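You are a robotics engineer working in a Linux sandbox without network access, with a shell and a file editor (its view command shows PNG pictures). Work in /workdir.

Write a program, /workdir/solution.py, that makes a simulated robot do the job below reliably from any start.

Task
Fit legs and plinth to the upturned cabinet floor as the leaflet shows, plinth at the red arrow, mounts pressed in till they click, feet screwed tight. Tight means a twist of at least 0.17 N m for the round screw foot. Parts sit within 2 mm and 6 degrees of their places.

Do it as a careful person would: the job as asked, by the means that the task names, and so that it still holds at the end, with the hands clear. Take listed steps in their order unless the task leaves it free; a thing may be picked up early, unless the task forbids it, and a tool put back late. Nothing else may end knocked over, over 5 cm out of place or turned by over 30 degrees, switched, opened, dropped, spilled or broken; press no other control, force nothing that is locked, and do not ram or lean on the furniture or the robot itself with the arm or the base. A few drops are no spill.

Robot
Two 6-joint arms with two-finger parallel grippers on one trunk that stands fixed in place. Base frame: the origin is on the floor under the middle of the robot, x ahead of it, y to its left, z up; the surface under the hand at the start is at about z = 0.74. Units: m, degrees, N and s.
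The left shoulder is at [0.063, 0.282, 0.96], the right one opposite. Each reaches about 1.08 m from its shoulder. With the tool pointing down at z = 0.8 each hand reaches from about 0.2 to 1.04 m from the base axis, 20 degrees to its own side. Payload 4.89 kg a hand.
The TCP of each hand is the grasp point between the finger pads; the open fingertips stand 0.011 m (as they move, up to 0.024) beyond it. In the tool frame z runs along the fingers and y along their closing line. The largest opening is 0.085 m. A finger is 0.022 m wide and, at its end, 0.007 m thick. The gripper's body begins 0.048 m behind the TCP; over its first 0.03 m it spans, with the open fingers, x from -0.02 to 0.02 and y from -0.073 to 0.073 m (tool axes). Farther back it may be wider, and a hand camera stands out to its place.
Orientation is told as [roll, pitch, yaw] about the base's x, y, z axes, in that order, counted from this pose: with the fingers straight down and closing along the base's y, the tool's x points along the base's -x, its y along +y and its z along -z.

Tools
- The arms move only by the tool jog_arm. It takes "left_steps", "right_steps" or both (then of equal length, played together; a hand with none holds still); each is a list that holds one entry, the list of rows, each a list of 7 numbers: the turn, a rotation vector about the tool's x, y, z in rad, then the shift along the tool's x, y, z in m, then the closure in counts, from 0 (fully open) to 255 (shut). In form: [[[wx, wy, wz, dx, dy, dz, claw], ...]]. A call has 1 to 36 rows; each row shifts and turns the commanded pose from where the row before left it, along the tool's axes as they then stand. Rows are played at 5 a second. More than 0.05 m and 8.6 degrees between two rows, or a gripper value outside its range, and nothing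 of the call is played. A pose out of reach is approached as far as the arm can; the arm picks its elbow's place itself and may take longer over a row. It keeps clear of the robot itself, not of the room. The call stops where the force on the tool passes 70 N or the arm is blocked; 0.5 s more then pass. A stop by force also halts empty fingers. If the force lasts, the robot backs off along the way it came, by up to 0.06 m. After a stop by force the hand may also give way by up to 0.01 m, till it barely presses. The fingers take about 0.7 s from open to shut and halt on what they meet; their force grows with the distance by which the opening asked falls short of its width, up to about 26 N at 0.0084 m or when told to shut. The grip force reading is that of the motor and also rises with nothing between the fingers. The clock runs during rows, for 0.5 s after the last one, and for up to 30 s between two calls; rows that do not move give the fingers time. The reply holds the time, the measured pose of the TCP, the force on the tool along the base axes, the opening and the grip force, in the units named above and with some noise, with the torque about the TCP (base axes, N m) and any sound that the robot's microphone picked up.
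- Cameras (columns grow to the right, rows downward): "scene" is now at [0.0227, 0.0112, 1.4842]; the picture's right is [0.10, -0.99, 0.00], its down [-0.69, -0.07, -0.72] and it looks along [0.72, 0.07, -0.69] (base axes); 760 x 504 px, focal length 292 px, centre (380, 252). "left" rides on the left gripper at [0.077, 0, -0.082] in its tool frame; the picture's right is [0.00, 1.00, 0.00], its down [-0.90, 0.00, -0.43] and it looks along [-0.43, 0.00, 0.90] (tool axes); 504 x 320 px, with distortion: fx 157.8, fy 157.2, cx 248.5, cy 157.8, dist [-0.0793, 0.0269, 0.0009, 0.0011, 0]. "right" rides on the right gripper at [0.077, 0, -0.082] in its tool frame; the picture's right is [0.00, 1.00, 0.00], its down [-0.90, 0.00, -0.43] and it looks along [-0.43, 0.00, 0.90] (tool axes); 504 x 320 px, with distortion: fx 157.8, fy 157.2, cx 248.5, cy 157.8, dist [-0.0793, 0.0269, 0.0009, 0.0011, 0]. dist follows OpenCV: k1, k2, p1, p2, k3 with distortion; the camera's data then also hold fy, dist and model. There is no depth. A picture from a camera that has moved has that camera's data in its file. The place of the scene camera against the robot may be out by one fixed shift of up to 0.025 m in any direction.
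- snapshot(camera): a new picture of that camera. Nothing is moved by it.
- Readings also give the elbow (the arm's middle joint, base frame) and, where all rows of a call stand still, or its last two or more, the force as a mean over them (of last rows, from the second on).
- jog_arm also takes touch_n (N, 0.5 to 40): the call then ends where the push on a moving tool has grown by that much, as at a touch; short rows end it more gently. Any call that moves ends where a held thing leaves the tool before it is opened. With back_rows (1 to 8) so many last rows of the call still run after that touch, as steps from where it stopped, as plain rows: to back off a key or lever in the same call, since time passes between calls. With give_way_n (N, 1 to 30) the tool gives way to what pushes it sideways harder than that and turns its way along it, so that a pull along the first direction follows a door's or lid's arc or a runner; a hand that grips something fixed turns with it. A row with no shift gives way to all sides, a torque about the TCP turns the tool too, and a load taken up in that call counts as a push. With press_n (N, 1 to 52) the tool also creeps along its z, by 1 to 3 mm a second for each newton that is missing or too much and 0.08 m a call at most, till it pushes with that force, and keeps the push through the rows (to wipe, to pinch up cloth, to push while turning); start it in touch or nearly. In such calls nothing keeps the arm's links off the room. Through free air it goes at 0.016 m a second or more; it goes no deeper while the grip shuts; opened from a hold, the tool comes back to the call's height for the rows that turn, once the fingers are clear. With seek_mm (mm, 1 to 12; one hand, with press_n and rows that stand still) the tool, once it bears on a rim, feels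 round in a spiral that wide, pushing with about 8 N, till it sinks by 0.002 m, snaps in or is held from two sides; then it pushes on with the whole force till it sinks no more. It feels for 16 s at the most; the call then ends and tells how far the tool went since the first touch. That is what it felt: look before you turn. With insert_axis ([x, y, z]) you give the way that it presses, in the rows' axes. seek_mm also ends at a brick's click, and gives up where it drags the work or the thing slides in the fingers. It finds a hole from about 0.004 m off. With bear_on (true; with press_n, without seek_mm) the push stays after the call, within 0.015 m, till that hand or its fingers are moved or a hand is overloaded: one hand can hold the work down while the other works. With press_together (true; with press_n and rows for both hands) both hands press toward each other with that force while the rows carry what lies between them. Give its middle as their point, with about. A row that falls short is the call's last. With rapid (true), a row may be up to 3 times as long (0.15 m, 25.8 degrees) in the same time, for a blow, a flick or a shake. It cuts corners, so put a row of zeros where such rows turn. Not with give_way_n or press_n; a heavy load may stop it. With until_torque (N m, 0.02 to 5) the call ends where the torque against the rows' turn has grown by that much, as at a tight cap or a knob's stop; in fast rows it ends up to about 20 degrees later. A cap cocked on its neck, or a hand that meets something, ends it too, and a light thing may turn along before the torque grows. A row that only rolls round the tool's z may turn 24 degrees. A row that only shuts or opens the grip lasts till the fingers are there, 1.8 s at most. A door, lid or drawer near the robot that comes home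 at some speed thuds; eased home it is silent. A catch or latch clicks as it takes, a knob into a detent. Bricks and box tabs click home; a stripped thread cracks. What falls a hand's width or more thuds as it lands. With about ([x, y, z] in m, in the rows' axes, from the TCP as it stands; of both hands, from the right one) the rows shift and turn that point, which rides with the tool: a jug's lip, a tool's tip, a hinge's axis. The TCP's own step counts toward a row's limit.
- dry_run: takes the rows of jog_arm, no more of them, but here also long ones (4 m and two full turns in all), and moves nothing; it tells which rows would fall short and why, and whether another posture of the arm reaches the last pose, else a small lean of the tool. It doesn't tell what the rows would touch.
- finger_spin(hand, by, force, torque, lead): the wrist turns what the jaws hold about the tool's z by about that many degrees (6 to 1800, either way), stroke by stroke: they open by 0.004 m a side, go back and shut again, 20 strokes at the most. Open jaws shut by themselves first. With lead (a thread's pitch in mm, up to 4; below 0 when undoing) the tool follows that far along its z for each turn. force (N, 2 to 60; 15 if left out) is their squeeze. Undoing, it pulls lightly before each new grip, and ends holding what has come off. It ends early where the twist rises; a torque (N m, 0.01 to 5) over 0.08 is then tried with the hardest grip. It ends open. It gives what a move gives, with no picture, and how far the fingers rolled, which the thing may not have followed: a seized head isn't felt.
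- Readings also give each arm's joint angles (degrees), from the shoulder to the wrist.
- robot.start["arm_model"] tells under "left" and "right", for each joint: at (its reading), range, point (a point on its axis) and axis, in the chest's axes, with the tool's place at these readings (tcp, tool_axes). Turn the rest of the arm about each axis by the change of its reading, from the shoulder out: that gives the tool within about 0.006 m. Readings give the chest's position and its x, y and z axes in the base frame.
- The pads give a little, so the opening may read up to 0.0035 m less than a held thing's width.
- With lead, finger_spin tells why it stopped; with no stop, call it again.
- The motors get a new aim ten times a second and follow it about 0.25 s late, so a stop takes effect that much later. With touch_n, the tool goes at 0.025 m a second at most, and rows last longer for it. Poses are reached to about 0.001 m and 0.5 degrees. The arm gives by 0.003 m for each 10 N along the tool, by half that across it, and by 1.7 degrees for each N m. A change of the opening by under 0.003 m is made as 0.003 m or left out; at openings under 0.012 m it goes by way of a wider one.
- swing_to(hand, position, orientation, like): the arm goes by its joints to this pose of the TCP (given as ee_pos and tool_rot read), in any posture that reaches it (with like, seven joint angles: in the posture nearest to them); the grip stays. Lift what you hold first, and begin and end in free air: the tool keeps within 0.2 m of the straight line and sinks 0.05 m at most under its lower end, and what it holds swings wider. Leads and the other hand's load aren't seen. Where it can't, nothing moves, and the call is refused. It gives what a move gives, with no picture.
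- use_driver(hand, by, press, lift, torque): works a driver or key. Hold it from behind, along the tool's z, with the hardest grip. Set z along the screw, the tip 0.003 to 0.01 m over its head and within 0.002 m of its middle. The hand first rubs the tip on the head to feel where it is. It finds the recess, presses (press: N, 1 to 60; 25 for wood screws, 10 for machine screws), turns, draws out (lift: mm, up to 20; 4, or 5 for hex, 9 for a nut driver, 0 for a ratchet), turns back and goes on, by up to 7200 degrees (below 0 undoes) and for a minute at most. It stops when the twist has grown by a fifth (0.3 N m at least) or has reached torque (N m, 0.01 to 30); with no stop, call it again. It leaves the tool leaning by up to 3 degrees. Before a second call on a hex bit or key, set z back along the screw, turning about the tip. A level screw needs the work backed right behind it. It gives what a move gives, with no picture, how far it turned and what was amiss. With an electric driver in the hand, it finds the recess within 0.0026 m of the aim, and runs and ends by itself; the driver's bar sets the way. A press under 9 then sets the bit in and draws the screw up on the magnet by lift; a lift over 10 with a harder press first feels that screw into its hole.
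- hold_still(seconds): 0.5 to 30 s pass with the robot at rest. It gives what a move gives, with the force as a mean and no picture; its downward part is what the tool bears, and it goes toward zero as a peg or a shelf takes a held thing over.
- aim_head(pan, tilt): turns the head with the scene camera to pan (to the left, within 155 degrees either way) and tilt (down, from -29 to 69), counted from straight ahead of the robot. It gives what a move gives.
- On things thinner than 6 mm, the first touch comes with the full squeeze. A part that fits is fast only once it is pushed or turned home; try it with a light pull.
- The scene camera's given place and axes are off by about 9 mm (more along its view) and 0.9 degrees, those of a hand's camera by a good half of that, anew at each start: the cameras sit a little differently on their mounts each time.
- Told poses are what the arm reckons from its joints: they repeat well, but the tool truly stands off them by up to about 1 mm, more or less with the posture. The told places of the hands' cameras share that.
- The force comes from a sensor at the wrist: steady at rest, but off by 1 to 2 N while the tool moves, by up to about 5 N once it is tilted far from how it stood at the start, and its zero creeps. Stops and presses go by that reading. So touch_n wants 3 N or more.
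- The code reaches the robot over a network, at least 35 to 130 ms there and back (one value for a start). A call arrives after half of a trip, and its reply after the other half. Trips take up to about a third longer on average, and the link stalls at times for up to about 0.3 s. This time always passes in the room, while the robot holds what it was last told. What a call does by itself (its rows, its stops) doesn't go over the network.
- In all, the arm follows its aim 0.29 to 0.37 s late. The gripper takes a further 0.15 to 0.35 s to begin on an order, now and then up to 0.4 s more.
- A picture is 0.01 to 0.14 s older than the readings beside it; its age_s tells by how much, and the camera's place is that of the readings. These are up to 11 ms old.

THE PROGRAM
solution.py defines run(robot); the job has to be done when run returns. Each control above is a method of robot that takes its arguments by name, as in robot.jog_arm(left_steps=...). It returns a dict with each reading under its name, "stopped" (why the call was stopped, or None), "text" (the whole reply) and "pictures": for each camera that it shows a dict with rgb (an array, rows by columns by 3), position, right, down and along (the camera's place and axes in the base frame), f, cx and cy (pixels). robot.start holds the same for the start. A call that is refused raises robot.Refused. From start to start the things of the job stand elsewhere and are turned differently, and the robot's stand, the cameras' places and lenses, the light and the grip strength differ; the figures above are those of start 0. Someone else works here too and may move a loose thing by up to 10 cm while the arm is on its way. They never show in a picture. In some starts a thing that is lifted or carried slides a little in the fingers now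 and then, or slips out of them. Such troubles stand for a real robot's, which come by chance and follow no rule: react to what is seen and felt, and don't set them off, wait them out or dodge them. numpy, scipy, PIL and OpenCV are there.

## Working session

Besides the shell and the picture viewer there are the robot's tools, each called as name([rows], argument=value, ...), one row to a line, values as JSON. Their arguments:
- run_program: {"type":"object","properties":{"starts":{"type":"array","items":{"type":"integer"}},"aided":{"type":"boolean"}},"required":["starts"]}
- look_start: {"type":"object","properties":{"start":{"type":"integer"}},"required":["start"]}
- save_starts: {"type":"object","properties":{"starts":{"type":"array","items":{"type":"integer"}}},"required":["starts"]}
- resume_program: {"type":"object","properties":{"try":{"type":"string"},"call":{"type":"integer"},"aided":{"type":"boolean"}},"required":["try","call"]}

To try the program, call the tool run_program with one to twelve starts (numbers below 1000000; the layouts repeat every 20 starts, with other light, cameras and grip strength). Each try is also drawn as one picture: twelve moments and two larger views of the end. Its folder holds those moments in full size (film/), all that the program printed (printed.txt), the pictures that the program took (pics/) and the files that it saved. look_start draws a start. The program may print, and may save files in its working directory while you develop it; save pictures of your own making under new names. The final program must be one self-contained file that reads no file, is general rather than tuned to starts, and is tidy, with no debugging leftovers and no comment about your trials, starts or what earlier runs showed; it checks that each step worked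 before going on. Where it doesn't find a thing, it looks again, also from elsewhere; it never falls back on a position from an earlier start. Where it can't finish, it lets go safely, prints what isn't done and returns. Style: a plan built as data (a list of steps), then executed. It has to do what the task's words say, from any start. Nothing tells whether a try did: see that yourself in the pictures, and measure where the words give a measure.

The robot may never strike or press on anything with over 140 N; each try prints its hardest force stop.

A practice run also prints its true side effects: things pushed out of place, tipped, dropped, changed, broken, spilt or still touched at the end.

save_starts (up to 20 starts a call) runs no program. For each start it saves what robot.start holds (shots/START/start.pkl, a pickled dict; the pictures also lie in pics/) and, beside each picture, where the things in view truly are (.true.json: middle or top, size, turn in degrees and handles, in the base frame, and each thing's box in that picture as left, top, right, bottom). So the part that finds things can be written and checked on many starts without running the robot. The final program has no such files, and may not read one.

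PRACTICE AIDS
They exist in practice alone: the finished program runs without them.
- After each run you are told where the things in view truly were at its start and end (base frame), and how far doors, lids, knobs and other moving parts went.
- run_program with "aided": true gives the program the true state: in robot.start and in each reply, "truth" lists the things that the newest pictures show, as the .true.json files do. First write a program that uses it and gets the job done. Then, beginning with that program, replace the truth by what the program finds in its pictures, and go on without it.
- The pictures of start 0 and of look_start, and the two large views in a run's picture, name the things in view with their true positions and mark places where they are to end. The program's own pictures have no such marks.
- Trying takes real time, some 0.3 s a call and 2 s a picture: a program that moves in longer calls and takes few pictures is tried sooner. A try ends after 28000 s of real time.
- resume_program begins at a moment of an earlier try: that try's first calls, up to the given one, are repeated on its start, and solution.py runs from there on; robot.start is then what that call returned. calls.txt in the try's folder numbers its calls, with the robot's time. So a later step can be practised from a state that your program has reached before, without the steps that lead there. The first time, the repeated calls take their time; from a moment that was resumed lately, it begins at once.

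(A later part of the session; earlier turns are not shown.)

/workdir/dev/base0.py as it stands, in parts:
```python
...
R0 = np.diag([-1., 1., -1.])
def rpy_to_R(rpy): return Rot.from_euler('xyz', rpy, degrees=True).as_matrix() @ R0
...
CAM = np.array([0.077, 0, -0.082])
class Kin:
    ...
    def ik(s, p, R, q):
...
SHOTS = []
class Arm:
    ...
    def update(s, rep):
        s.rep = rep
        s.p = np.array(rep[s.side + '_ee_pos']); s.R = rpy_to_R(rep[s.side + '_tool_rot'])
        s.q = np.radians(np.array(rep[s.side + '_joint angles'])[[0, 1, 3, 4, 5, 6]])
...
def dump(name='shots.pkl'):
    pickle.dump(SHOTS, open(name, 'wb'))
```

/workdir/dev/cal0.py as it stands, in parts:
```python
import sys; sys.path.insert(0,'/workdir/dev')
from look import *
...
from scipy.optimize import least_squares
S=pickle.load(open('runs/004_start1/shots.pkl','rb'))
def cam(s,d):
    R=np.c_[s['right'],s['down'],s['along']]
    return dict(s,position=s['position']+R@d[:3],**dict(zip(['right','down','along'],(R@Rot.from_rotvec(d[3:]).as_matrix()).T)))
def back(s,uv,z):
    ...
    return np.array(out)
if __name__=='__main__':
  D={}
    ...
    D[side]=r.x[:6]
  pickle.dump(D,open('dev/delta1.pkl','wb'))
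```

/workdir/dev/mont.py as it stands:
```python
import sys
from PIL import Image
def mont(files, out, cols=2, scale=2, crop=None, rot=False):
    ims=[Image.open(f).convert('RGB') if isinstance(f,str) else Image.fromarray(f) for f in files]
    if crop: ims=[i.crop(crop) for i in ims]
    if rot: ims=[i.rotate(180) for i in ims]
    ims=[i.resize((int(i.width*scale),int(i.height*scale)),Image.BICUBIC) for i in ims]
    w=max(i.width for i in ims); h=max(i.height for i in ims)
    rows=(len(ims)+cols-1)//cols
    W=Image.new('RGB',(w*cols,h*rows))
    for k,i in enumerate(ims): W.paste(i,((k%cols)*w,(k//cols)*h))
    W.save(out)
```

```bash
cd /workdir; cat > dev/dims.py <<'EOF'
import sys; sys.path.insert(0,'/workdir/dev')
import pickle, numpy as np, cv2
from scipy.spatial.transform import Rotation as Rot
from mont import mont
def rz(a): return Rot.from_euler('z',a,degrees=True).as_matrix()
class Solid:
    def __init__(s, rings, n=4, at=(0,0), tone=0, hole=False):
        rings=np.array([(r[0],r[1],r[-1]) for r in rings],float)*1e-3
        a=(np.arange(n)+.5)*2*np.pi/n
        k=np.sqrt(2) if n==4 else 2/(1+np.cos(np.pi/n))
        V=np.stack([np.outer(rings[:,1],k*np.cos(a))+at[0]*1e-3,np.outer(rings[:,2],k*np.sin(a))+at[1]*1e-3,np.outer(rings[:,0],np.ones(n))],-1)
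        W=np.roll(V,-1,1)
        side=np.cross(W[:-1]-V[:-1],V[1:]-V[:-1]); side/=np.linalg.norm(side,axis=-1,keepdims=True)
        up=np.tile([0,0,1.],(1,n,1)); faces=np.concatenate([-up,side,up])
        s.N=np.vstack([side.reshape(-1,3),[[0,0,-1],[0,0,1]]]); s.D=np.r_[(side*V[:-1]).sum(-1).ravel(),-rings[0,0],rings[-1,0]]
        e=[np.stack([V,W,faces[:-1],faces[1:]],2).reshape(-1,4,3),np.stack([V[:-1],V[1:],np.roll(side,1,1),side],2).reshape(-1,4,3)]
        s.E=np.concatenate(e); s.V=V.reshape(-1,3); s.tone=tone; s.hole=hole
        if hole: s.E=np.stack([V[-1],W[-1],up[0],up[0]],1)
def box(x0,x1,y0,y1,z0,z1,**k): return Solid([(z0,(x1-x0)/2,(y1-y0)/2),(z1,(x1-x0)/2,(y1-y0)/2)],4,((x0+x1)/2,(y0+y1)/2),**k)
class Model:
    def __init__(s,solids,like=None,step=.002):
        s.body=[b for b in solids if not b.hole]
        E=np.concatenate([b.E for b in solids]); hole=np.concatenate([[b.hole]*len(b.E) for b in solids]); tone=np.concatenate([[b.tone]*len(b.E) for b in solids])
        if like is None:
            L=np.linalg.norm(E[:,1]-E[:,0],axis=1); cnt=np.maximum(1,np.round(L/step)).astype(int)
            i=np.repeat(np.arange(len(E)),cnt); t=np.concatenate([(np.arange(c)+.5)/c for c in cnt])
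            P=E[i,0]+(E[i,1]-E[i,0])*t[:,None]; keep=np.ones(len(P),bool)
            n1,n2=E[i,2],E[i,3]; m=n1+n2; dd=n1-n2; dd/=np.linalg.norm(dd,axis=1,keepdims=True)+1e-9
            for b in s.body:
                for Q in (P+3e-4*dd,P-3e-4*dd):
                    keep&=~(((Q@b.N.T<b.D).all(1))&(tone[i]==b.tone)&~hole[i])
            s.i,s.t=i[keep],t[keep]
        else: s.i,s.t=like.i,like.t
        e=E[s.i]; s.P=e[:,0]+(e[:,1]-e[:,0])*s.t[:,None]; s.T=e[:,1]-e[:,0]; s.T/=np.linalg.norm(s.T,axis=1,keepdims=True)
        s.n1,s.n2=e[:,2],e[:,3]; s.crease=((s.n1*s.n2).sum(1)<.5)|hole[s.i]
    def visible(s,c):
        d=c-s.P; f1=(d*s.n1).sum(1)>0; f2=(d*s.n2).sum(1)>0
        k=np.nonzero((f1^f2)|(f1&f2&s.crease))[0]
        d=d[k]; m=s.n1[k]+s.n2[k]; P=s.P[k]+m*1e-4+d/np.linalg.norm(d,axis=1,keepdims=True)*3e-4; ok=np.ones(len(k),bool)
        for b in s.body:
            a=d@b.N.T; g=b.D-P@b.N.T; t=g/np.where(np.abs(a)<1e-12,1e-12,a)
            ok&=~(np.maximum(np.where(a<0,t,-9).max(1),0)<np.where(a>=0,t,9).min(1))
        return k[ok]
class View:
    def __init__(v,s,d):
        R=np.c_[s['right'],s['down'],s['along']]; v.p=s['position']+R@d[:3]; v.R=R@Rot.from_rotvec(d[3:]).as_matrix(); v.s=s
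        im=s['rgb'].astype(np.float32); L=im.mean(2)
        v.F=np.dstack([L,1.2*(im[...,0]-im[...,1]),1.2*(im[...,2]-im[...,1])])
    def proj(v,P):
        c=(P-v.p)@v.R; x=c[:,0]/c[:,2]; y=c[:,1]/c[:,2]; s=v.s; k1,k2,p1,p2,k3=s['dist']; r=x*x+y*y; g=1+r*(k1+r*(k2+r*k3))
        return np.c_[s['f']*(x*g+2*p1*x*y+p2*(r+2*x*x))+s['cx'],s['fy']*(y*g+p1*(r+2*y*y)+2*p2*x*y)+s['cy']]
def measure(m,R,p,v,rng):
    k=m.visible(R.T@(v.p-p)); P=m.P[k]@R.T+p; u=v.proj(P); t=v.proj(P+m.T[k]@R.T*1e-4)-u; t/=np.linalg.norm(t,axis=1,keepdims=True); n=np.c_[-t[:,1],t[:,0]]
    o=np.arange(-rng-1.5,rng+1.6,.5); pr=0
    for a in(-1,0,1):
        X=(u[:,None]+n[:,None]*o[None,:,None]+a*t[:,None]).astype(np.float32)
        pr=pr+cv2.remap(v.F,X[...,0],X[...,1],cv2.INTER_CUBIC)/3
    g=np.linalg.norm(pr[:,4:]-pr[:,:-4],axis=2); o=o[2:-2]
    pk=(g[:,1:-1]>=g[:,:-2])&(g[:,1:-1]>g[:,2:])
    sc=pk*(g/(g+12))[:,1:-1]*np.exp(-.5*(o[1:-1]/(rng*.7))**2); j=sc.argmax(1)+1; r=np.arange(len(k))
    a,b,c=g[r,j-1],g[r,j],g[r,j+1]; off=o[j]+.25*(a-c)/np.minimum(a-2*b+c,-1e-6)
    w=(sc.max(1)>0)*(b/(b+15))**2*(u[:,1]<190)*(u[:,1]>3)*(u[:,0]>3)*(u[:,0]<500)
    return k,u+n*np.clip(off,-rng,rng)[:,None],n,w
def fit(make,par,free,groups,its=((6,0),(5,0),(4,0),(3,0),(3,0),(2,0),(2,1),(2,1),(1.5,1),(1.5,1),(1.5,1),(1,1),(1,1))):
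    par=dict(par); m0=Model(make(**par))
    for rng,dim in its:
        fr=free if dim else []
        m=Model(make(**par),m0); ms=[Model(make(**{**par,f:par[f]+.01}),m0) for f in fr]
        J=[];r=[];W=[]
        for gi,g in enumerate(groups):
            for v in g['V']:
                k,u,n,w=measure(m,g['R'],g['p'],v,rng); f=lambda m,R,p:((v.proj(m.P[k]@R.T+p)-u)*n).sum(1)
                e=f(m,g['R'],g['p']); j=np.zeros((len(k),len(fr)+6*len(groups)))
                for a,mm in enumerate(ms): j[:,a]=(f(mm,g['R'],g['p'])-e)/.01
                for a in range(3):
                    j[:,len(fr)+6*gi+a]=(f(m,g['R'],g['p']+np.eye(3)[a]*1e-5)-e)/.01
                    j[:,len(fr)+6*gi+3+a]=(f(m,Rot.from_rotvec(np.eye(3)[a]*1e-4).as_matrix()@g['R'],g['p'])-e)/.01
                J.append(j);r.append(e);W.append(w)
        J=np.vstack(J);r=np.concatenate(r);W=np.concatenate(W); x=np.zeros(J.shape[1])
        for _ in range(5):
            w=W/(1+((r+J@x)/(rng*.3))**2); x=-np.linalg.solve(J.T@(J*w[:,None])+.3*np.eye(len(x)),J.T@(w*r))
        for a,f in enumerate(fr): par[f]+=x[a]
        for gi,g in enumerate(groups):
            y=x[len(fr)+6*gi:][:6]; g['p']=g['p']+y[:3]*1e-3; g['R']=Rot.from_rotvec(y[3:]*1e-2).as_matrix()@g['R']
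    print({k:round(float(v),2) for k,v in par.items()},'res',np.sqrt((w*r*r).sum()/w.sum()).round(2))
    for g in groups: print('  ',np.round(g['p']*1e3,1),np.round(Rot.from_matrix(g['R']).as_euler('xyz',degrees=True),1))
    return Model(make(**par))
def draw(m,R,p,v,w=110,h=None,sc=4,gamma=.7):
    h=h or w
    k=m.visible(R.T@(v.p-p)); u=v.proj(m.P[k]@R.T+p); c=np.round((u.max(0)+u.min(0))/2-[w/2,h/2])
    im=cv2.warpAffine(v.s['rgb'],np.array([[sc,0,-c[0]*sc],[0,sc,-c[1]*sc]],float),(w*sc,h*sc),flags=cv2.INTER_CUBIC)
    im=(255*(im/255.)**gamma).astype(np.uint8)
    for q in (u-c)*sc: cv2.circle(im,(int(round(q[0])),int(round(q[1]))),1,(255,0,255),-1)
    return im[::-1,::-1].copy()
def mount(lx,ly,t,r,h,s,pr,pl,px): return [box(-lx,lx,-ly,ly,0,t),Solid([(t-1,r),(h,r)],32),Solid([(5,s),(h,s)],hole=True)]+[Solid([(-pl,pr-1),(-pl+1.5,pr),(1,pr)],12,(x,0)) for x in(-px,px)]
def leg(s,sl,c,ch,b,h,r,e1,e2,l1,l2): return [Solid([(-sl,s-e1),(-sl+l1,s),(1,s)]),box(-c,c,-c,c,0,ch),Solid([(ch-1,b),(h-l2,b),(h,b-e2)]),Solid([(30,r),(h,r)],24,hole=True)]
def catch(o,i,h,nw,n0,n1,hw,y0,y1,h0,h1): return [box(-o,o,i,o,0,h),box(-o,o,-o,-i,0,h),box(i,o,-i,i,0,h),box(-o,-i,-i,i,0,h),box(-nw,nw,-y0-.5,-o+.5,n0,n1),box(-hw,hw,-y1,-y0,h0,h1)]
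def foot(r,t,sr,sl): return [Solid([(0,r),(t,r)],32),Solid([(-sl,sr),(1,sr)],16)]
def plinth(l,t,h,nw,nh,bx,bw,sw,b0,b1,b2,bt): return [box(-l,l,-t,t,0,nh),box(-l,-nw,-t,t,nh,h),box(nw,l,-t,t,nh,h)]+[b for x in(-bx,bx) for b in(box(x-bw,x-sw,t,t+bt,b0,b2,tone=1),box(x+sw,x+bw,t,t+bt,b0,b2,tone=1),box(x-sw,x+sw,t,t+bt,b1,b2,tone=1))]
def vent(l,cl,t,ct,h,lo): return [box(-cl,cl,-ct,ct,0,h,tone=1),box(-l,l,ct,t,-lo,h),box(-l,l,-t,-ct,-lo,h)]
def floor(l,y1,y2,r,x1,x2): return [box(-l,l,-l,l,-18,0)]+[Solid([(-5,r),(0,r)],12,(x,y),hole=True) for x in(-x2,-x1,x1,x2) for y in(y1,y2)]
if __name__=='__main__':
    S=pickle.load(open('runs/004_start1/shots.pkl','rb')); D=pickle.load(open('dev/delta1.pkl','rb'))
    def G(tags,c,R,off,side=None): return dict(V=[View(s,D[s['side']]) for s in S if s['tag'] in tags and side in(None,s['side'])],R=R,p=np.array(c)-R@np.array(off)*1e-3)
    rx=lambda a:Rot.from_euler('x',a,degrees=True).as_matrix(); ry=lambda a:Rot.from_euler('y',a,degrees=True).as_matrix()
    ims=[]
    def do(make,par,groups,fixed=(),show=(0,2),**k):
        m=fit(make,par,[p for p in par if p not in fixed],groups)
        for g in groups: ims.extend(draw(m,g['R'],g['p'],g['V'][i],**k) for i in show if i<len(g['V']))
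    do(mount,dict(lx=28,ly=23,t=4,r=22,h=26,s=12.5,pr=4.5,pl=11,px=18),[G(['mount'],[0.515,0.375,0.763],rz(176)@ry(13),[0,0,7.5]),G(['smount'],[0.503,-0.332,0.763],rz(-100)@rx(96),[0,0,7.5])])
    do(leg,dict(s=12,sl=20,c=17,ch=22,b=14,h=61,r=8,e1=1.5,e2=1.5,l1=3,l2=3),[G(['leg'],[0.724,0.3,0.789],rz(85),[0,0,20.5]),G(['lleg'],[0.907,0.399,0.757],rz(-169+90)@rx(90)@rx(180),[0,0,20.5])])
    do(catch,dict(o=19.5,i=14.5,h=16,nw=4.5,n0=1,n1=15,hw=11,y0=36,y1=39.5,h0=0,h1=16),[G(['catch'],[0.512,0.293,0.753],rz(-98)@rx(10),[0,-10,8],'left')],show=(0,1,2,3))
    do(foot,dict(r=25,t=12,sr=8,sl=24),[G(['foot'],[0.704,0.541,0.758],rz(0),[0,0,-6])],fixed=['sr','sl'],show=(0,))
    do(vent,dict(l=65,cl=60,t=11,ct=9,h=40,lo=10),[G(['vent'],[0.773,0.35,0.774],rz(-90),[0,0,15])],show=(1,2,5))
    mont(ims,'pics/a.png',4,1); ims=[]
    do(plinth,dict(l=140,t=8,h=98,nw=60,nh=58,bx=98,bw=17,sw=5,b0=35,b1=66,b2=70,bt=9),[G(['plinth','bracket'],[0.825,-0.251,0.789],rz(87),[0,4.5,49])],show=(0,1,7,8),w=220,h=150)
    mont(ims,'pics/b.png',2,1)
    do(floor,dict(l=140,y1=-77.5,y2=92.5,r=4.5,x1=80,x2=116),[G(['cal'],[0.707,0.076,0.76],rz(-91),[0,0,0])])
EOF
python3 dev/dims.py
```

```text
{'lx': 27.74, 'ly': 22.94, 't': 2.37, 'r': 21.31, 'h': 24.17, 's': 12.34, 'pr': 4.89, 'pl': 11.75, 'px': 17.86} res 0.31
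   [517.6 375.  757.3] [ -0.6  12.9 175.2]
   [ 509.2 -333.1  764.2] [ 97.1  -0.3 -99.8]
{'s': 12.05, 'sl': 19.64, 'c': 16.64, 'ch': 21.9, 'b': 13.91, 'h': 60.94, 'r': 9.14, 'e1': 2.16, 'e2': 1.84, 'l1': 2.9, 'l2': 2.89} res 0.2
   [725.2 300.1 769.2] [-0.   0.1 84.8]
   [887.6 398.2 757.2] [-90.   -0.  -86.3]
{'o': 19.28, 'i': 14.15, 'h': 15.67, 'nw': 5.2, 'n0': 0.22, 'n1': 13.55, 'hw': 10.88, 'y0': 35.36, 'y1': 39.33, 'h0': -0.13, 'h1': 12.86} res 0.17
   [524.4 292.3 747.3] [  9.5   1.2 -98.2]
{'r': 25.53, 't': 10.54, 'sr': 8.0, 'sl': 24.0} res 0.18
   [705.1 541.2 764.8] [-0.1 -0.1 -1.1]
{'l': 64.41, 'cl': 57.86, 't': 10.76, 'ct': 8.55, 'h': 39.95, 'lo': 9.76} res 0.23
   [774.4 350.2 759.3] [  0.1   0.2 -90.3]
{'l': 139.06, 't': 7.99, 'h': 97.17, 'nw': 58.23, 'nh': 53.4, 'bx': 97.67, 'bw': 16.83, 'sw': 5.73, 'b0': 41.89, 'b1': 65.62, 'b2': 71.26, 'bt': 8.7} res 0.22
   [ 830.3 -251.7  741.4] [-0.2  0.1 86.8]
{'l': 140.41, 'y1': -78.14, 'y2': 92.19, 'r': 4.74, 'x1': 80.26, 'x2': 116.41} res 0.23
   [708.4  76.4 758.9] [  0.1  -0.1 -91.8]
```

View /workdir/pics/a.png

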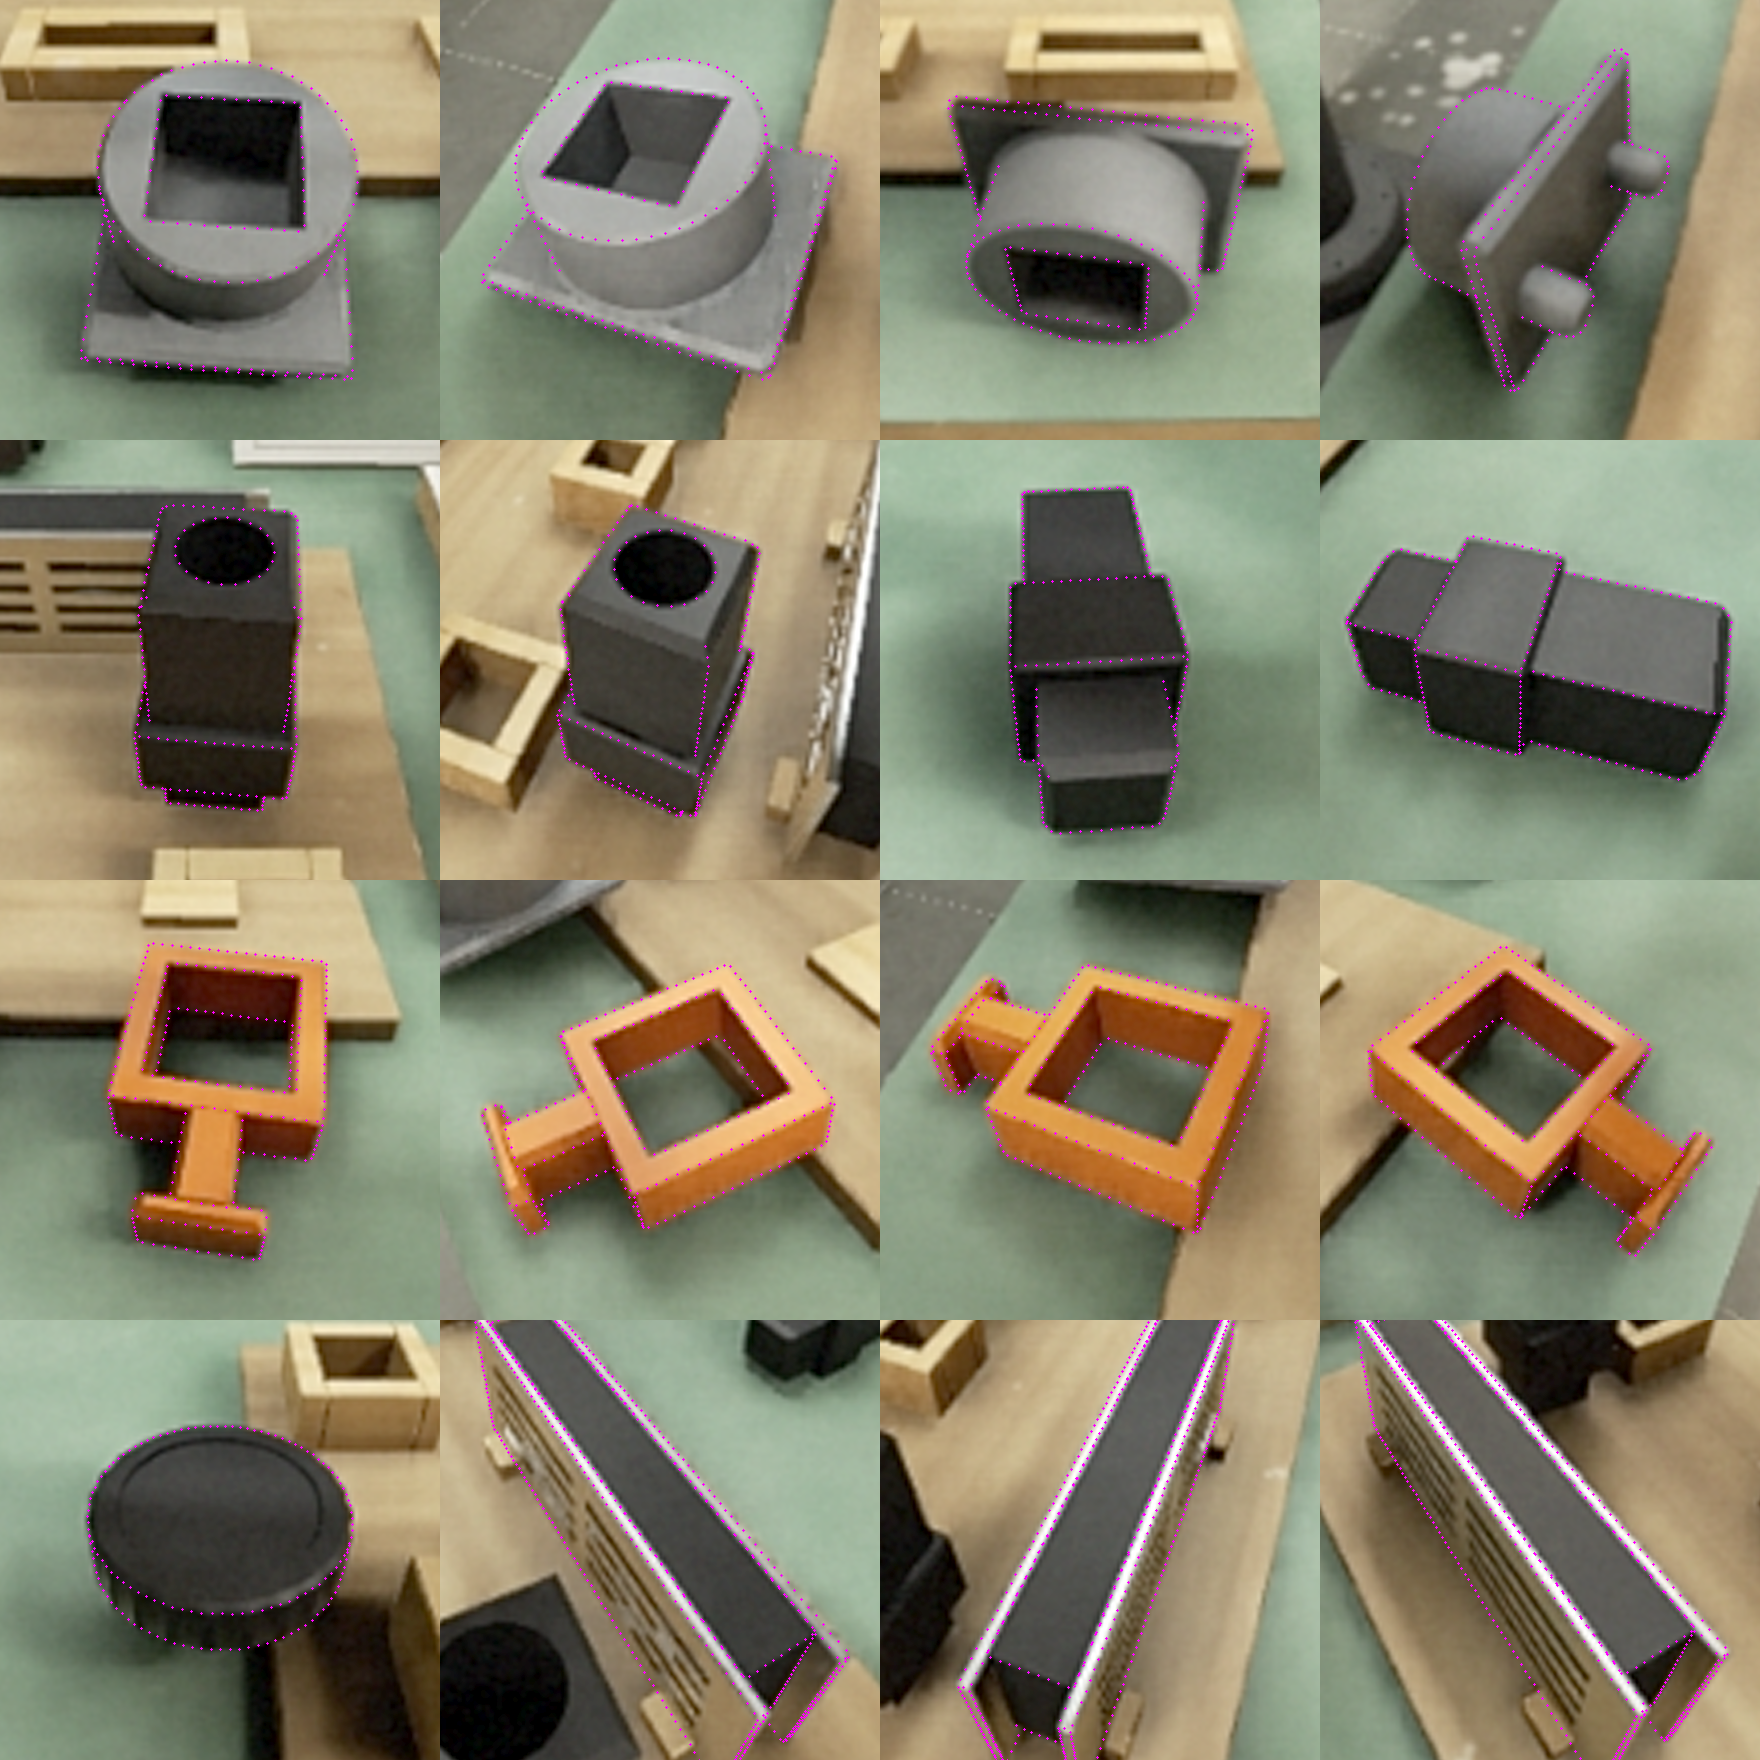

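```bash
cd /workdir; cat > dev/floor0.py <<'EOF'
import numpy as np, cv2
def plan_view(pic, z, x0=0.35, x1=1.35, y0=-0.6, y1=0.6, step=0.004):
    X, Y = np.meshgrid(np.arange(x0, x1, step), np.arange(y0, y1, step), indexing='ij')
    P = np.dstack([X, Y, X * 0 + z]) - pic['position']
    d = P @ pic['along']
    u = pic['f'] * (P @ pic['right']) / d + pic['cx']; v = pic['f'] * (P @ pic['down']) / d + pic['cy']
    return cv2.remap(pic['rgb'], u.astype(np.float32), v.astype(np.float32), cv2.INTER_LINEAR).astype(np.float32), X, Y
def find_floor(pic):
    im, X, Y = plan_view(pic, 0.76)
    low = im.min(2); top = np.percentile(low, 98)
    white = np.clip((low / top - 0.7) / 0.15, 0, 1)
    red = np.clip(((im[..., 0] - im[..., 1]) / top - 0.15) / 0.2, 0, 1)
    g = np.arange(-56, 57) * 0.004; gx, gy = np.meshgrid(g, g, indexing='ij')
    best = (-1,)
    for yaw in np.arange(0, 360, 3):
        c, s = np.cos(np.radians(yaw)), np.sin(np.radians(yaw))
        x, y = c * gx + s * gy, -s * gx + c * gy
        r = np.maximum(abs(x), abs(y))
        inside, ring, arrow = (r < 0.138) & (r > 0.11), (r > 0.143) & (r < 0.16), np.hypot(x, y + 0.095) < 0.02
        sc = cv2.filter2D(white, -1, (inside / inside.sum() - ring / ring.sum()).astype(np.float32))
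        sc += np.minimum(cv2.filter2D(red, -1, (arrow / arrow.sum()).astype(np.float32)), 0.2) * 2
        i = np.unravel_index(sc.argmax(), sc.shape)
        best = max(best, (sc[i], X[i], Y[i], yaw))
    return best
EOF
python3 -c "
import sys,pickle,json,time; sys.path.insert(0,'dev')
from floor0 import *
from mont import mont
ims=[]
for s in range(20):
    pic=pickle.load(open(f'shots/{s}/start.pkl','rb'))['pictures']['scene']
    t=[t for t in json.load(open(f'shots/{s}/pics/000_scene.true.json'))['things'] if 'floor' in t['name']][0]
    t0=time.time(); b=find_floor(pic); print(s,np.round(b,3),t['centre'],t['yaw']%360,round(time.time()-t0,2))
    ims.append(plan_view(pic,.75,b[1]-.3,b[1]+.45,b[2]-.6,b[2]+.6,.003)[0][::-1,::-1].astype(np.uint8))
mont(ims,'pics/a.png',4,1.1)
"
```

```text
0 [1.313e+00 8.220e-01 8.400e-02 3.540e+02] [0.816, 0.081, 0.75] 355.0 0.85
1 [1.272e+00 6.940e-01 6.800e-02 2.700e+02] [0.707, 0.076, 0.75] 269.0 0.82
2 [ 1.332e+00  7.300e-01 -2.000e-02  1.770e+02] [0.747, -0.013, 0.75] 177.0 0.84
3 [ 1.26e+00  9.26e-01 -4.00e-02  2.70e+02] [0.876, -0.03, 0.75] 271.0 0.83
4 [ 1.231e+00  7.660e-01 -2.400e-02  2.670e+02] [0.748, -0.025, 0.75] 265.0 0.84
5 [1.376e+00 7.460e-01 1.200e-02 2.730e+02] [0.734, 0.028, 0.75] 271.0 0.85
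6 [1.347e+00 7.420e-01 1.400e-01 2.700e+02] [0.735, 0.13, 0.75] 270.0 0.85
7 [ 1.32e+00  7.34e-01 -2.00e-02  2.70e+02] [0.735, -0.02, 0.75] 270.0 0.84
8 [ 1.276e+00  8.100e-01 -4.400e-02  2.700e+02] [0.788, -0.036, 0.75] 270.0 0.85
9 [ 1.327e+00  7.860e-01 -2.800e-02  2.700e+02] [0.786, -0.029, 0.75] 270.0 0.88
10 [1.372e+00 8.220e-01 2.000e-02 2.700e+02] [0.835, 0.03, 0.75] 270.0 0.82
11 [ 1.159e+00  7.820e-01 -6.000e-02  1.770e+02] [0.74, -0.064, 0.75] 179.0 0.85
12 [ 1.369e+00  8.820e-01 -4.000e-03  2.700e+02] [0.882, -0.033, 0.75] 270.0 0.85
13 [1.358e+00 7.100e-01 3.200e-02 2.670e+02] [0.69, 0.026, 0.75] 268.0 0.85
14 [1.334e+00 7.100e-01 1.480e-01 2.670e+02] [0.668, 0.126, 0.75] 266.0 0.87
15 [1.387e+00 6.820e-01 1.200e-01 2.700e+02] [0.685, 0.13, 0.75] 270.0 0.85
16 [ 1.313e+00  7.940e-01 -3.200e-02  2.700e+02] [0.785, -0.02, 0.75] 270.0 0.86
17 [1.379e+00 7.940e-01 3.200e-02 2.760e+02] [0.768, 0.02, 0.75] 274.0 0.85
18 [ 1.361e+00  6.700e-01 -6.400e-02  2.670e+02] [0.67, -0.072, 0.75] 267.0 0.8
19 [1.355e+00 8.620e-01 4.000e-02 2.700e+02] [0.881, 0.025, 0.75] 268.0 0.82
```

View /workdir/pics/a.png

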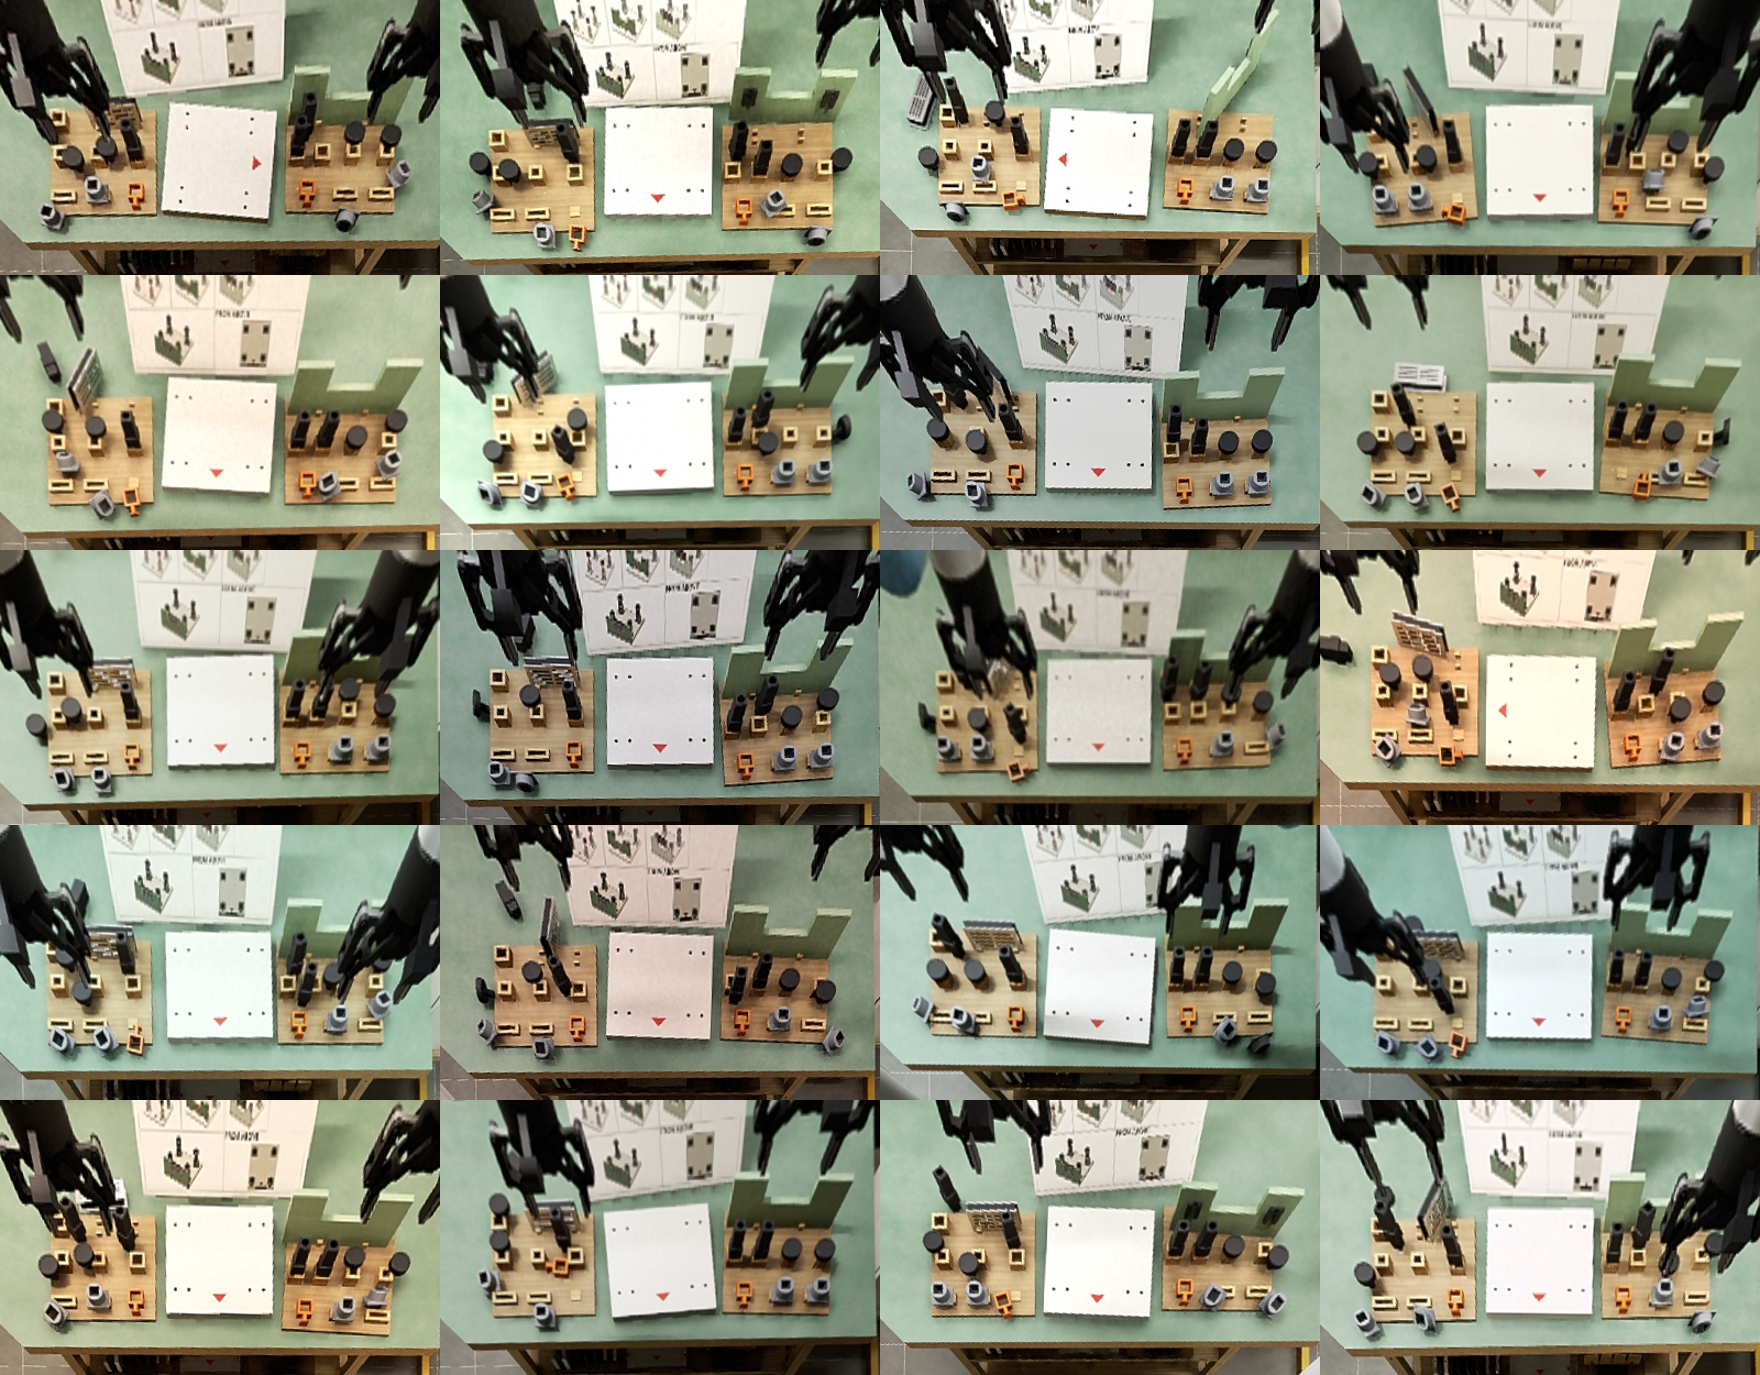

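```bash
cd /workdir; cat dev/base0.py dev/floor0.py > solution.py; cat >> solution.py <<'EOF'
def run(robot):
    t0 = time.time()
    _, fx, fy, fyaw = find_floor(robot.start['pictures']['scene'])
    arms = {1: Arm(robot, 'left'), -1: Arm(robot, 'right')}
    truth = {}
    def shot(A, tag):
        r = robot.snapshot(camera=A.side)
        SHOTS.append(dict(r['pictures'][A.side], p=A.p, R=A.R, q=A.q, side=A.side, tag=tag, gap=A.rep[A.side + '_finger_gap']))
        for t in r.get('truth', []): truth[(t['name'], tuple(t['centre']))] = t
    def go(A, p, R):
        rv = Rot.from_matrix(A.R.T @ R).as_rotvec()
        n = int(max(1, np.ceil(np.linalg.norm(p - A.p) / .048), np.ceil(np.degrees(np.linalg.norm(rv)) / 8.4)))
        rows = [list(rv / n) + list((A.R @ Rot.from_rotvec(rv * i / n).as_matrix()).T @ (p - A.p) / n) + [0] for i in range(n)] + [[0] * 7] * 1
        A.update(robot.jog_arm(**{A.side + '_steps': [rows]}))
    def look(A, target, yaw, pitch, dist, tag):
        for extra in range(0, 40, 5):
            R = Rot.from_euler('z', yaw, degrees=True).as_matrix() @ rpy_to_R([0, pitch, 0])
            R = Rot.from_euler('y', -extra, degrees=True).as_matrix() @ R
            a = np.radians(8)
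            p = np.array(target) - R @ np.array([-np.sin(a), 0, np.cos(a)]) * dist - R @ CAM
            if A.kin.ik(p + [0.015, 0, 0], R, A.q)[1]:
                go(A, p, R); shot(A, tag); return
        print('unreachable', tag, target, yaw, pitch)
    for s, A in arms.items():
        for dx, dy, yaw, pitch, d in [(-.1, .42, 0, 10, .28), (-.06, .44, -35, -25, .3), (.14, .45, -25, -12, .3), (.14, .31, 0, -5, .3), (-.03, .26, 35, -25, .3), (-.1, .26, 0, 5, .28)]:
            look(A, [fx + dx, fy + s * dy, .76], s * yaw, pitch, d, 'survey')
        for yaw, pitch in [(0, -25), (-60, -15), (-100, 0), (-20, 10), (55, 0)]:
            look(A, [fx, fy, .76], s * yaw, pitch, .24, 'cal')
        go(A, np.array([.45, s * .5, 1.05]), R0)
    pic = robot.snapshot(camera='scene')['pictures']['scene']
    pickle.dump(dict(shots=SHOTS, truth=list(truth.values()), scene=pic, start=dict(robot.start)), open('survey.pkl', 'wb'))
    print('wall', t0, time.time())
EOF
```

```text
(no output)
```

run_program(starts=[100,101,102,103], aided=true)

```text
start 100: the program ran to its end; ended at 60 s after 47 calls; force stops 0; side effects: none; picture: runs/005_start100/film.png
truly, at the start (base frame, m): upturned cabinet floor middle [0.816, 0.081, 0.75], turned -5.0 degrees; square black leg middle [0.825, 0.294, 0.79], turned -90.0 degrees; square black leg middle [0.83, -0.121, 0.79], turned -91.0 degrees; square black leg middle [0.881, 0.519, 0.789], turned 179.0 degrees; square black leg middle [0.886, -0.142, 0.789], turned 10.0 degrees; orange plinth catch middle [0.725, 0.3, 0.757], turned -90.0 degrees; orange plinth catch middle [0.729, -0.149, 0.757], turned -91.0 degrees; green plinth middle [0.931, -0.242, 0.798], turned -91.0 degrees; silver plinth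 vent middle [0.923, 0.35, 0.774], turned -90.0 degrees; grey leg mount middle [0.67, 0.521, 0.758], turned -106.0 degrees; grey leg mount middle [0.727, 0.398, 0.768], turned -90.0 degrees; grey leg mount middle [0.659, -0.25, 0.763], turned -107.0 degrees; grey leg mount middle [0.77, -0.388, 0.763], turned 123.0 degrees; round screw foot middle [0.803, 0.451, 0.767], turned -50.0 degrees; round screw foot middle [0.829, 0.366, 0.767], turned 141.0 degrees; round screw foot middle [0.863, -0.267, 0.767], turned 134.0 degrees
truly, at the end (base frame, m): upturned cabinet floor middle [0.816, 0.081, 0.75], turned -5.0 degrees; square black leg middle [0.825, 0.294, 0.79], turned -90.0 degrees; square black leg middle [0.83, -0.121, 0.79], turned -91.0 degrees; square black leg middle [0.881, 0.519, 0.789], turned 179.0 degrees; square black leg middle [0.886, -0.142, 0.789], turned 10.0 degrees; orange plinth catch middle [0.725, 0.3, 0.757], turned -90.0 degrees; orange plinth catch middle [0.729, -0.149, 0.757], turned -91.0 degrees; green plinth middle [0.931, -0.242, 0.798], turned -91.0 degrees; silver plinth vent middle [0.923, 0.35, 0.774], turned -90.0 degrees; grey leg mount middle [0.67, 0.521, 0.758], turned -106.0 degrees; grey leg mount middle [0.727, 0.398, 0.768], turned -90.0 degrees; grey leg mount middle [0.659, -0.25, 0.763], turned -107.0 degrees; grey leg mount middle [0.77, -0.388, 0.763], turned 123.0 degrees; round screw foot middle [0.803, 0.451, 0.767], turned -50.0 degrees; round screw foot middle [0.829, 0.366, 0.767], turned 141.0 degrees; round screw foot middle [0.863, -0.267, 0.767], turned 134.0 degrees
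wall 1798290488.5932896 1798290561.0817742

start 101: the program ran to its end; ended at 60 s after 47 calls; force stops 0; side effects: none; picture: runs/005_start101/film.png
truly, at the start (base frame, m): upturned cabinet floor middle [0.707, 0.076, 0.75], turned -91.0 degrees; square black leg middle [0.724, 0.3, 0.789], turned 85.0 degrees; square black leg middle [0.717, -0.126, 0.789], turned -161.0 degrees; square black leg middle [0.907, 0.399, 0.757], turned -169.0 degrees; square black leg middle [0.669, -0.184, 0.79], turned -90.0 degrees; orange plinth catch middle [0.512, 0.293, 0.753], turned -98.0 degrees; orange plinth catch middle [0.57, -0.145, 0.757], turned -90.0 degrees; green plinth middle [0.825, -0.251, 0.789], turned 87.0 degrees; silver plinth vent middle [0.773, 0.35, 0.774], turned -90.0 degrees; grey leg mount middle [0.607, 0.537, 0.762], turned 105.0 degrees; grey leg mount middle [0.515, 0.375, 0.763], turned 176.0 degrees; grey leg mount middle [0.581, -0.219, 0.768], turned -56.0 degrees; grey leg mount middle [0.503, -0.332, 0.763], turned -100.0 degrees; round screw foot middle [0.704, 0.541, 0.758], turned 69.0 degrees; round screw foot middle [0.675, 0.458, 0.767], turned -74.0 degrees; round screw foot middle [0.669, -0.262, 0.768], turned -90.0 degrees
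truly, at the end (base frame, m): upturned cabinet floor middle [0.707, 0.076, 0.75], turned -91.0 degrees; square black leg middle [0.724, 0.3, 0.789], turned 85.0 degrees; square black leg middle [0.717, -0.126, 0.789], turned -161.0 degrees; square black leg middle [0.907, 0.399, 0.757], turned -169.0 degrees; square black leg middle [0.669, -0.184, 0.79], turned -90.0 degrees; orange plinth catch middle [0.512, 0.293, 0.753], turned -98.0 degrees; orange plinth catch middle [0.57, -0.145, 0.757], turned -90.0 degrees; green plinth middle [0.825, -0.251, 0.789], turned 87.0 degrees; silver plinth vent middle [0.773, 0.35, 0.774], turned -90.0 degrees; grey leg mount middle [0.607, 0.537, 0.762], turned 105.0 degrees; grey leg mount middle [0.515, 0.375, 0.763], turned 176.0 degrees; grey leg mount middle [0.581, -0.219, 0.768], turned -56.0 degrees; grey leg mount middle [0.503, -0.332, 0.763], turned -100.0 degrees; round screw foot middle [0.704, 0.541, 0.758], turned 69.0 degrees; round screw foot middle [0.675, 0.458, 0.767], turned -74.0 degrees; round screw foot middle [0.669, -0.262, 0.768], turned -90.0 degrees
wall 1798290488.5950446 1798290560.653088

start 102: the program ran to its end; ended at 58 s after 47 calls; force stops 0; side effects: none; picture: runs/005_start102/film.png
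truly, at the start (base frame, m): upturned cabinet floor middle [0.747, -0.013, 0.75], turned 177.0 degrees; square black leg middle [0.775, 0.194, 0.79], turned -90.0 degrees; square black leg middle [0.77, -0.224, 0.79], turned -93.0 degrees; square black leg middle [0.872, 0.359, 0.79], turned 106.0 degrees; square black leg middle [0.766, -0.292, 0.79], turned -93.0 degrees; orange plinth catch middle [0.64, 0.218, 0.757], turned 8.0 degrees; orange plinth catch middle [0.668, -0.249, 0.757], turned -93.0 degrees; green plinth middle [0.936, -0.362, 0.796], turned -36.0 degrees; silver plinth vent middle [0.921, 0.475, 0.751], turned 163.0 degrees; grey leg mount middle [0.608, 0.375, 0.763], turned -90.0 degrees; grey leg mount middle [0.714, 0.305, 0.768], turned -7.0 degrees; grey leg mount middle [0.664, -0.349, 0.768], turned -93.0 degrees; grey leg mount middle [0.659, -0.442, 0.768], turned -93.0 degrees; round screw foot middle [0.745, 0.445, 0.758], turned -25.0 degrees; round screw foot middle [0.861, 0.264, 0.767], turned -31.0 degrees; round screw foot middle [0.761, -0.37, 0.768], turned -93.0 degrees
truly, at the end (base frame, m): upturned cabinet floor middle [0.747, -0.013, 0.75], turned 177.0 degrees; square black leg middle [0.775, 0.194, 0.79], turned -90.0 degrees; square black leg middle [0.77, -0.224, 0.79], turned -93.0 degrees; square black leg middle [0.872, 0.359, 0.79], turned 106.0 degrees; square black leg middle [0.766, -0.292, 0.79], turned -93.0 degrees; orange plinth catch middle [0.64, 0.218, 0.757], turned 8.0 degrees; orange plinth catch middle [0.668, -0.249, 0.757], turned -93.0 degrees; green plinth middle [0.936, -0.362, 0.796], turned -36.0 degrees; silver plinth vent middle [0.921, 0.475, 0.751], turned 163.0 degrees;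 grey leg mount middle [0.608, 0.375, 0.763], turned -90.0 degrees; grey leg mount middle [0.714, 0.305, 0.768], turned -7.0 degrees; grey leg mount middle [0.664, -0.349, 0.768], turned -93.0 degrees; grey leg mount middle [0.659, -0.442, 0.768], turned -93.0 degrees; round screw foot middle [0.745, 0.445, 0.758], turned -25.0 degrees; round screw foot middle [0.861, 0.264, 0.767], turned -31.0 degrees; round screw foot middle [0.761, -0.37, 0.768], turned -93.0 degrees
wall 1798290488.745003 1798290559.5787642

start 103: the program ran to its end; ended at 62 s after 47 calls; force stops 0; side effects: none; picture: runs/005_start103/film.png
truly, at the start (base frame, m): upturned cabinet floor middle [0.876, -0.03, 0.75], turned -89.0 degrees; square black leg middle [0.872, 0.191, 0.79], turned -85.0 degrees; square black leg middle [0.866, -0.217, 0.79], turned -91.0 degrees; square black leg middle [1.069, 0.418, 0.757], turned 2.0 degrees; square black leg middle [0.902, -0.273, 0.79], turned 63.0 degrees; orange plinth catch middle [0.737, 0.198, 0.757], turned 166.0 degrees; orange plinth catch middle [0.766, -0.245, 0.757], turned -91.0 degrees; green plinth middle [0.966, -0.34, 0.798], turned -91.0 degrees; silver plinth vent middle [1.001, 0.276, 0.774], turned 31.0 degrees; grey leg mount middle [0.758, 0.377, 0.768], turned -85.0 degrees; grey leg mount middle [0.766, 0.286, 0.768], turned -85.0 degrees; grey leg mount middle [0.813, -0.327, 0.767], turned -90.0 degrees; grey leg mount middle [0.702, -0.46, 0.763], turned 89.0 degrees; round screw foot middle [0.84, 0.41, 0.767], turned -86.0 degrees; round screw foot middle [0.858, 0.262, 0.767], turned 57.0 degrees; round screw foot middle [0.898, -0.383, 0.767], turned 56.0 degrees
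truly, at the end (base frame, m): upturned cabinet floor middle [0.876, -0.03, 0.75], turned -89.0 degrees; square black leg middle [0.872, 0.191, 0.79], turned -85.0 degrees; square black leg middle [0.866, -0.217, 0.79], turned -91.0 degrees; square black leg middle [1.069, 0.418, 0.757], turned 2.0 degrees; square black leg middle [0.902, -0.273, 0.79], turned 63.0 degrees; orange plinth catch middle [0.737, 0.198, 0.757], turned 166.0 degrees; orange plinth catch middle [0.766, -0.245, 0.757], turned -91.0 degrees; green plinth middle [0.966, -0.34, 0.798], turned -91.0 degrees; silver plinth vent middle [1.001, 0.276, 0.774], turned 31.0 degrees; grey leg mount middle [0.758, 0.377, 0.768], turned -85.0 degrees; grey leg mount middle [0.766, 0.286, 0.768], turned -85.0 degrees; grey leg mount middle [0.813, -0.327, 0.767], turned -90.0 degrees; grey leg mount middle [0.702, -0.46, 0.763], turned 89.0 degrees; round screw foot middle [0.84, 0.41, 0.767], turned -86.0 degrees; round screw foot middle [0.858, 0.262, 0.767], turned 57.0 degrees; round screw foot middle [0.898, -0.383, 0.767], turned 56.0 degrees
wall 1798290488.592691 1798290563.1797645
```

```bash
cd /workdir; tail runs/*_start10?/printed.txt
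```

```text
==> runs/005_start100/printed.txt <==
wall 1798290488.5932896 1798290561.0817742

==> runs/005_start101/printed.txt <==
wall 1798290488.5950446 1798290560.653088

==> runs/005_start102/printed.txt <==
wall 1798290488.745003 1798290559.5787642

==> runs/005_start103/printed.txt <==
wall 1798290488.592691 1798290563.1797645
```

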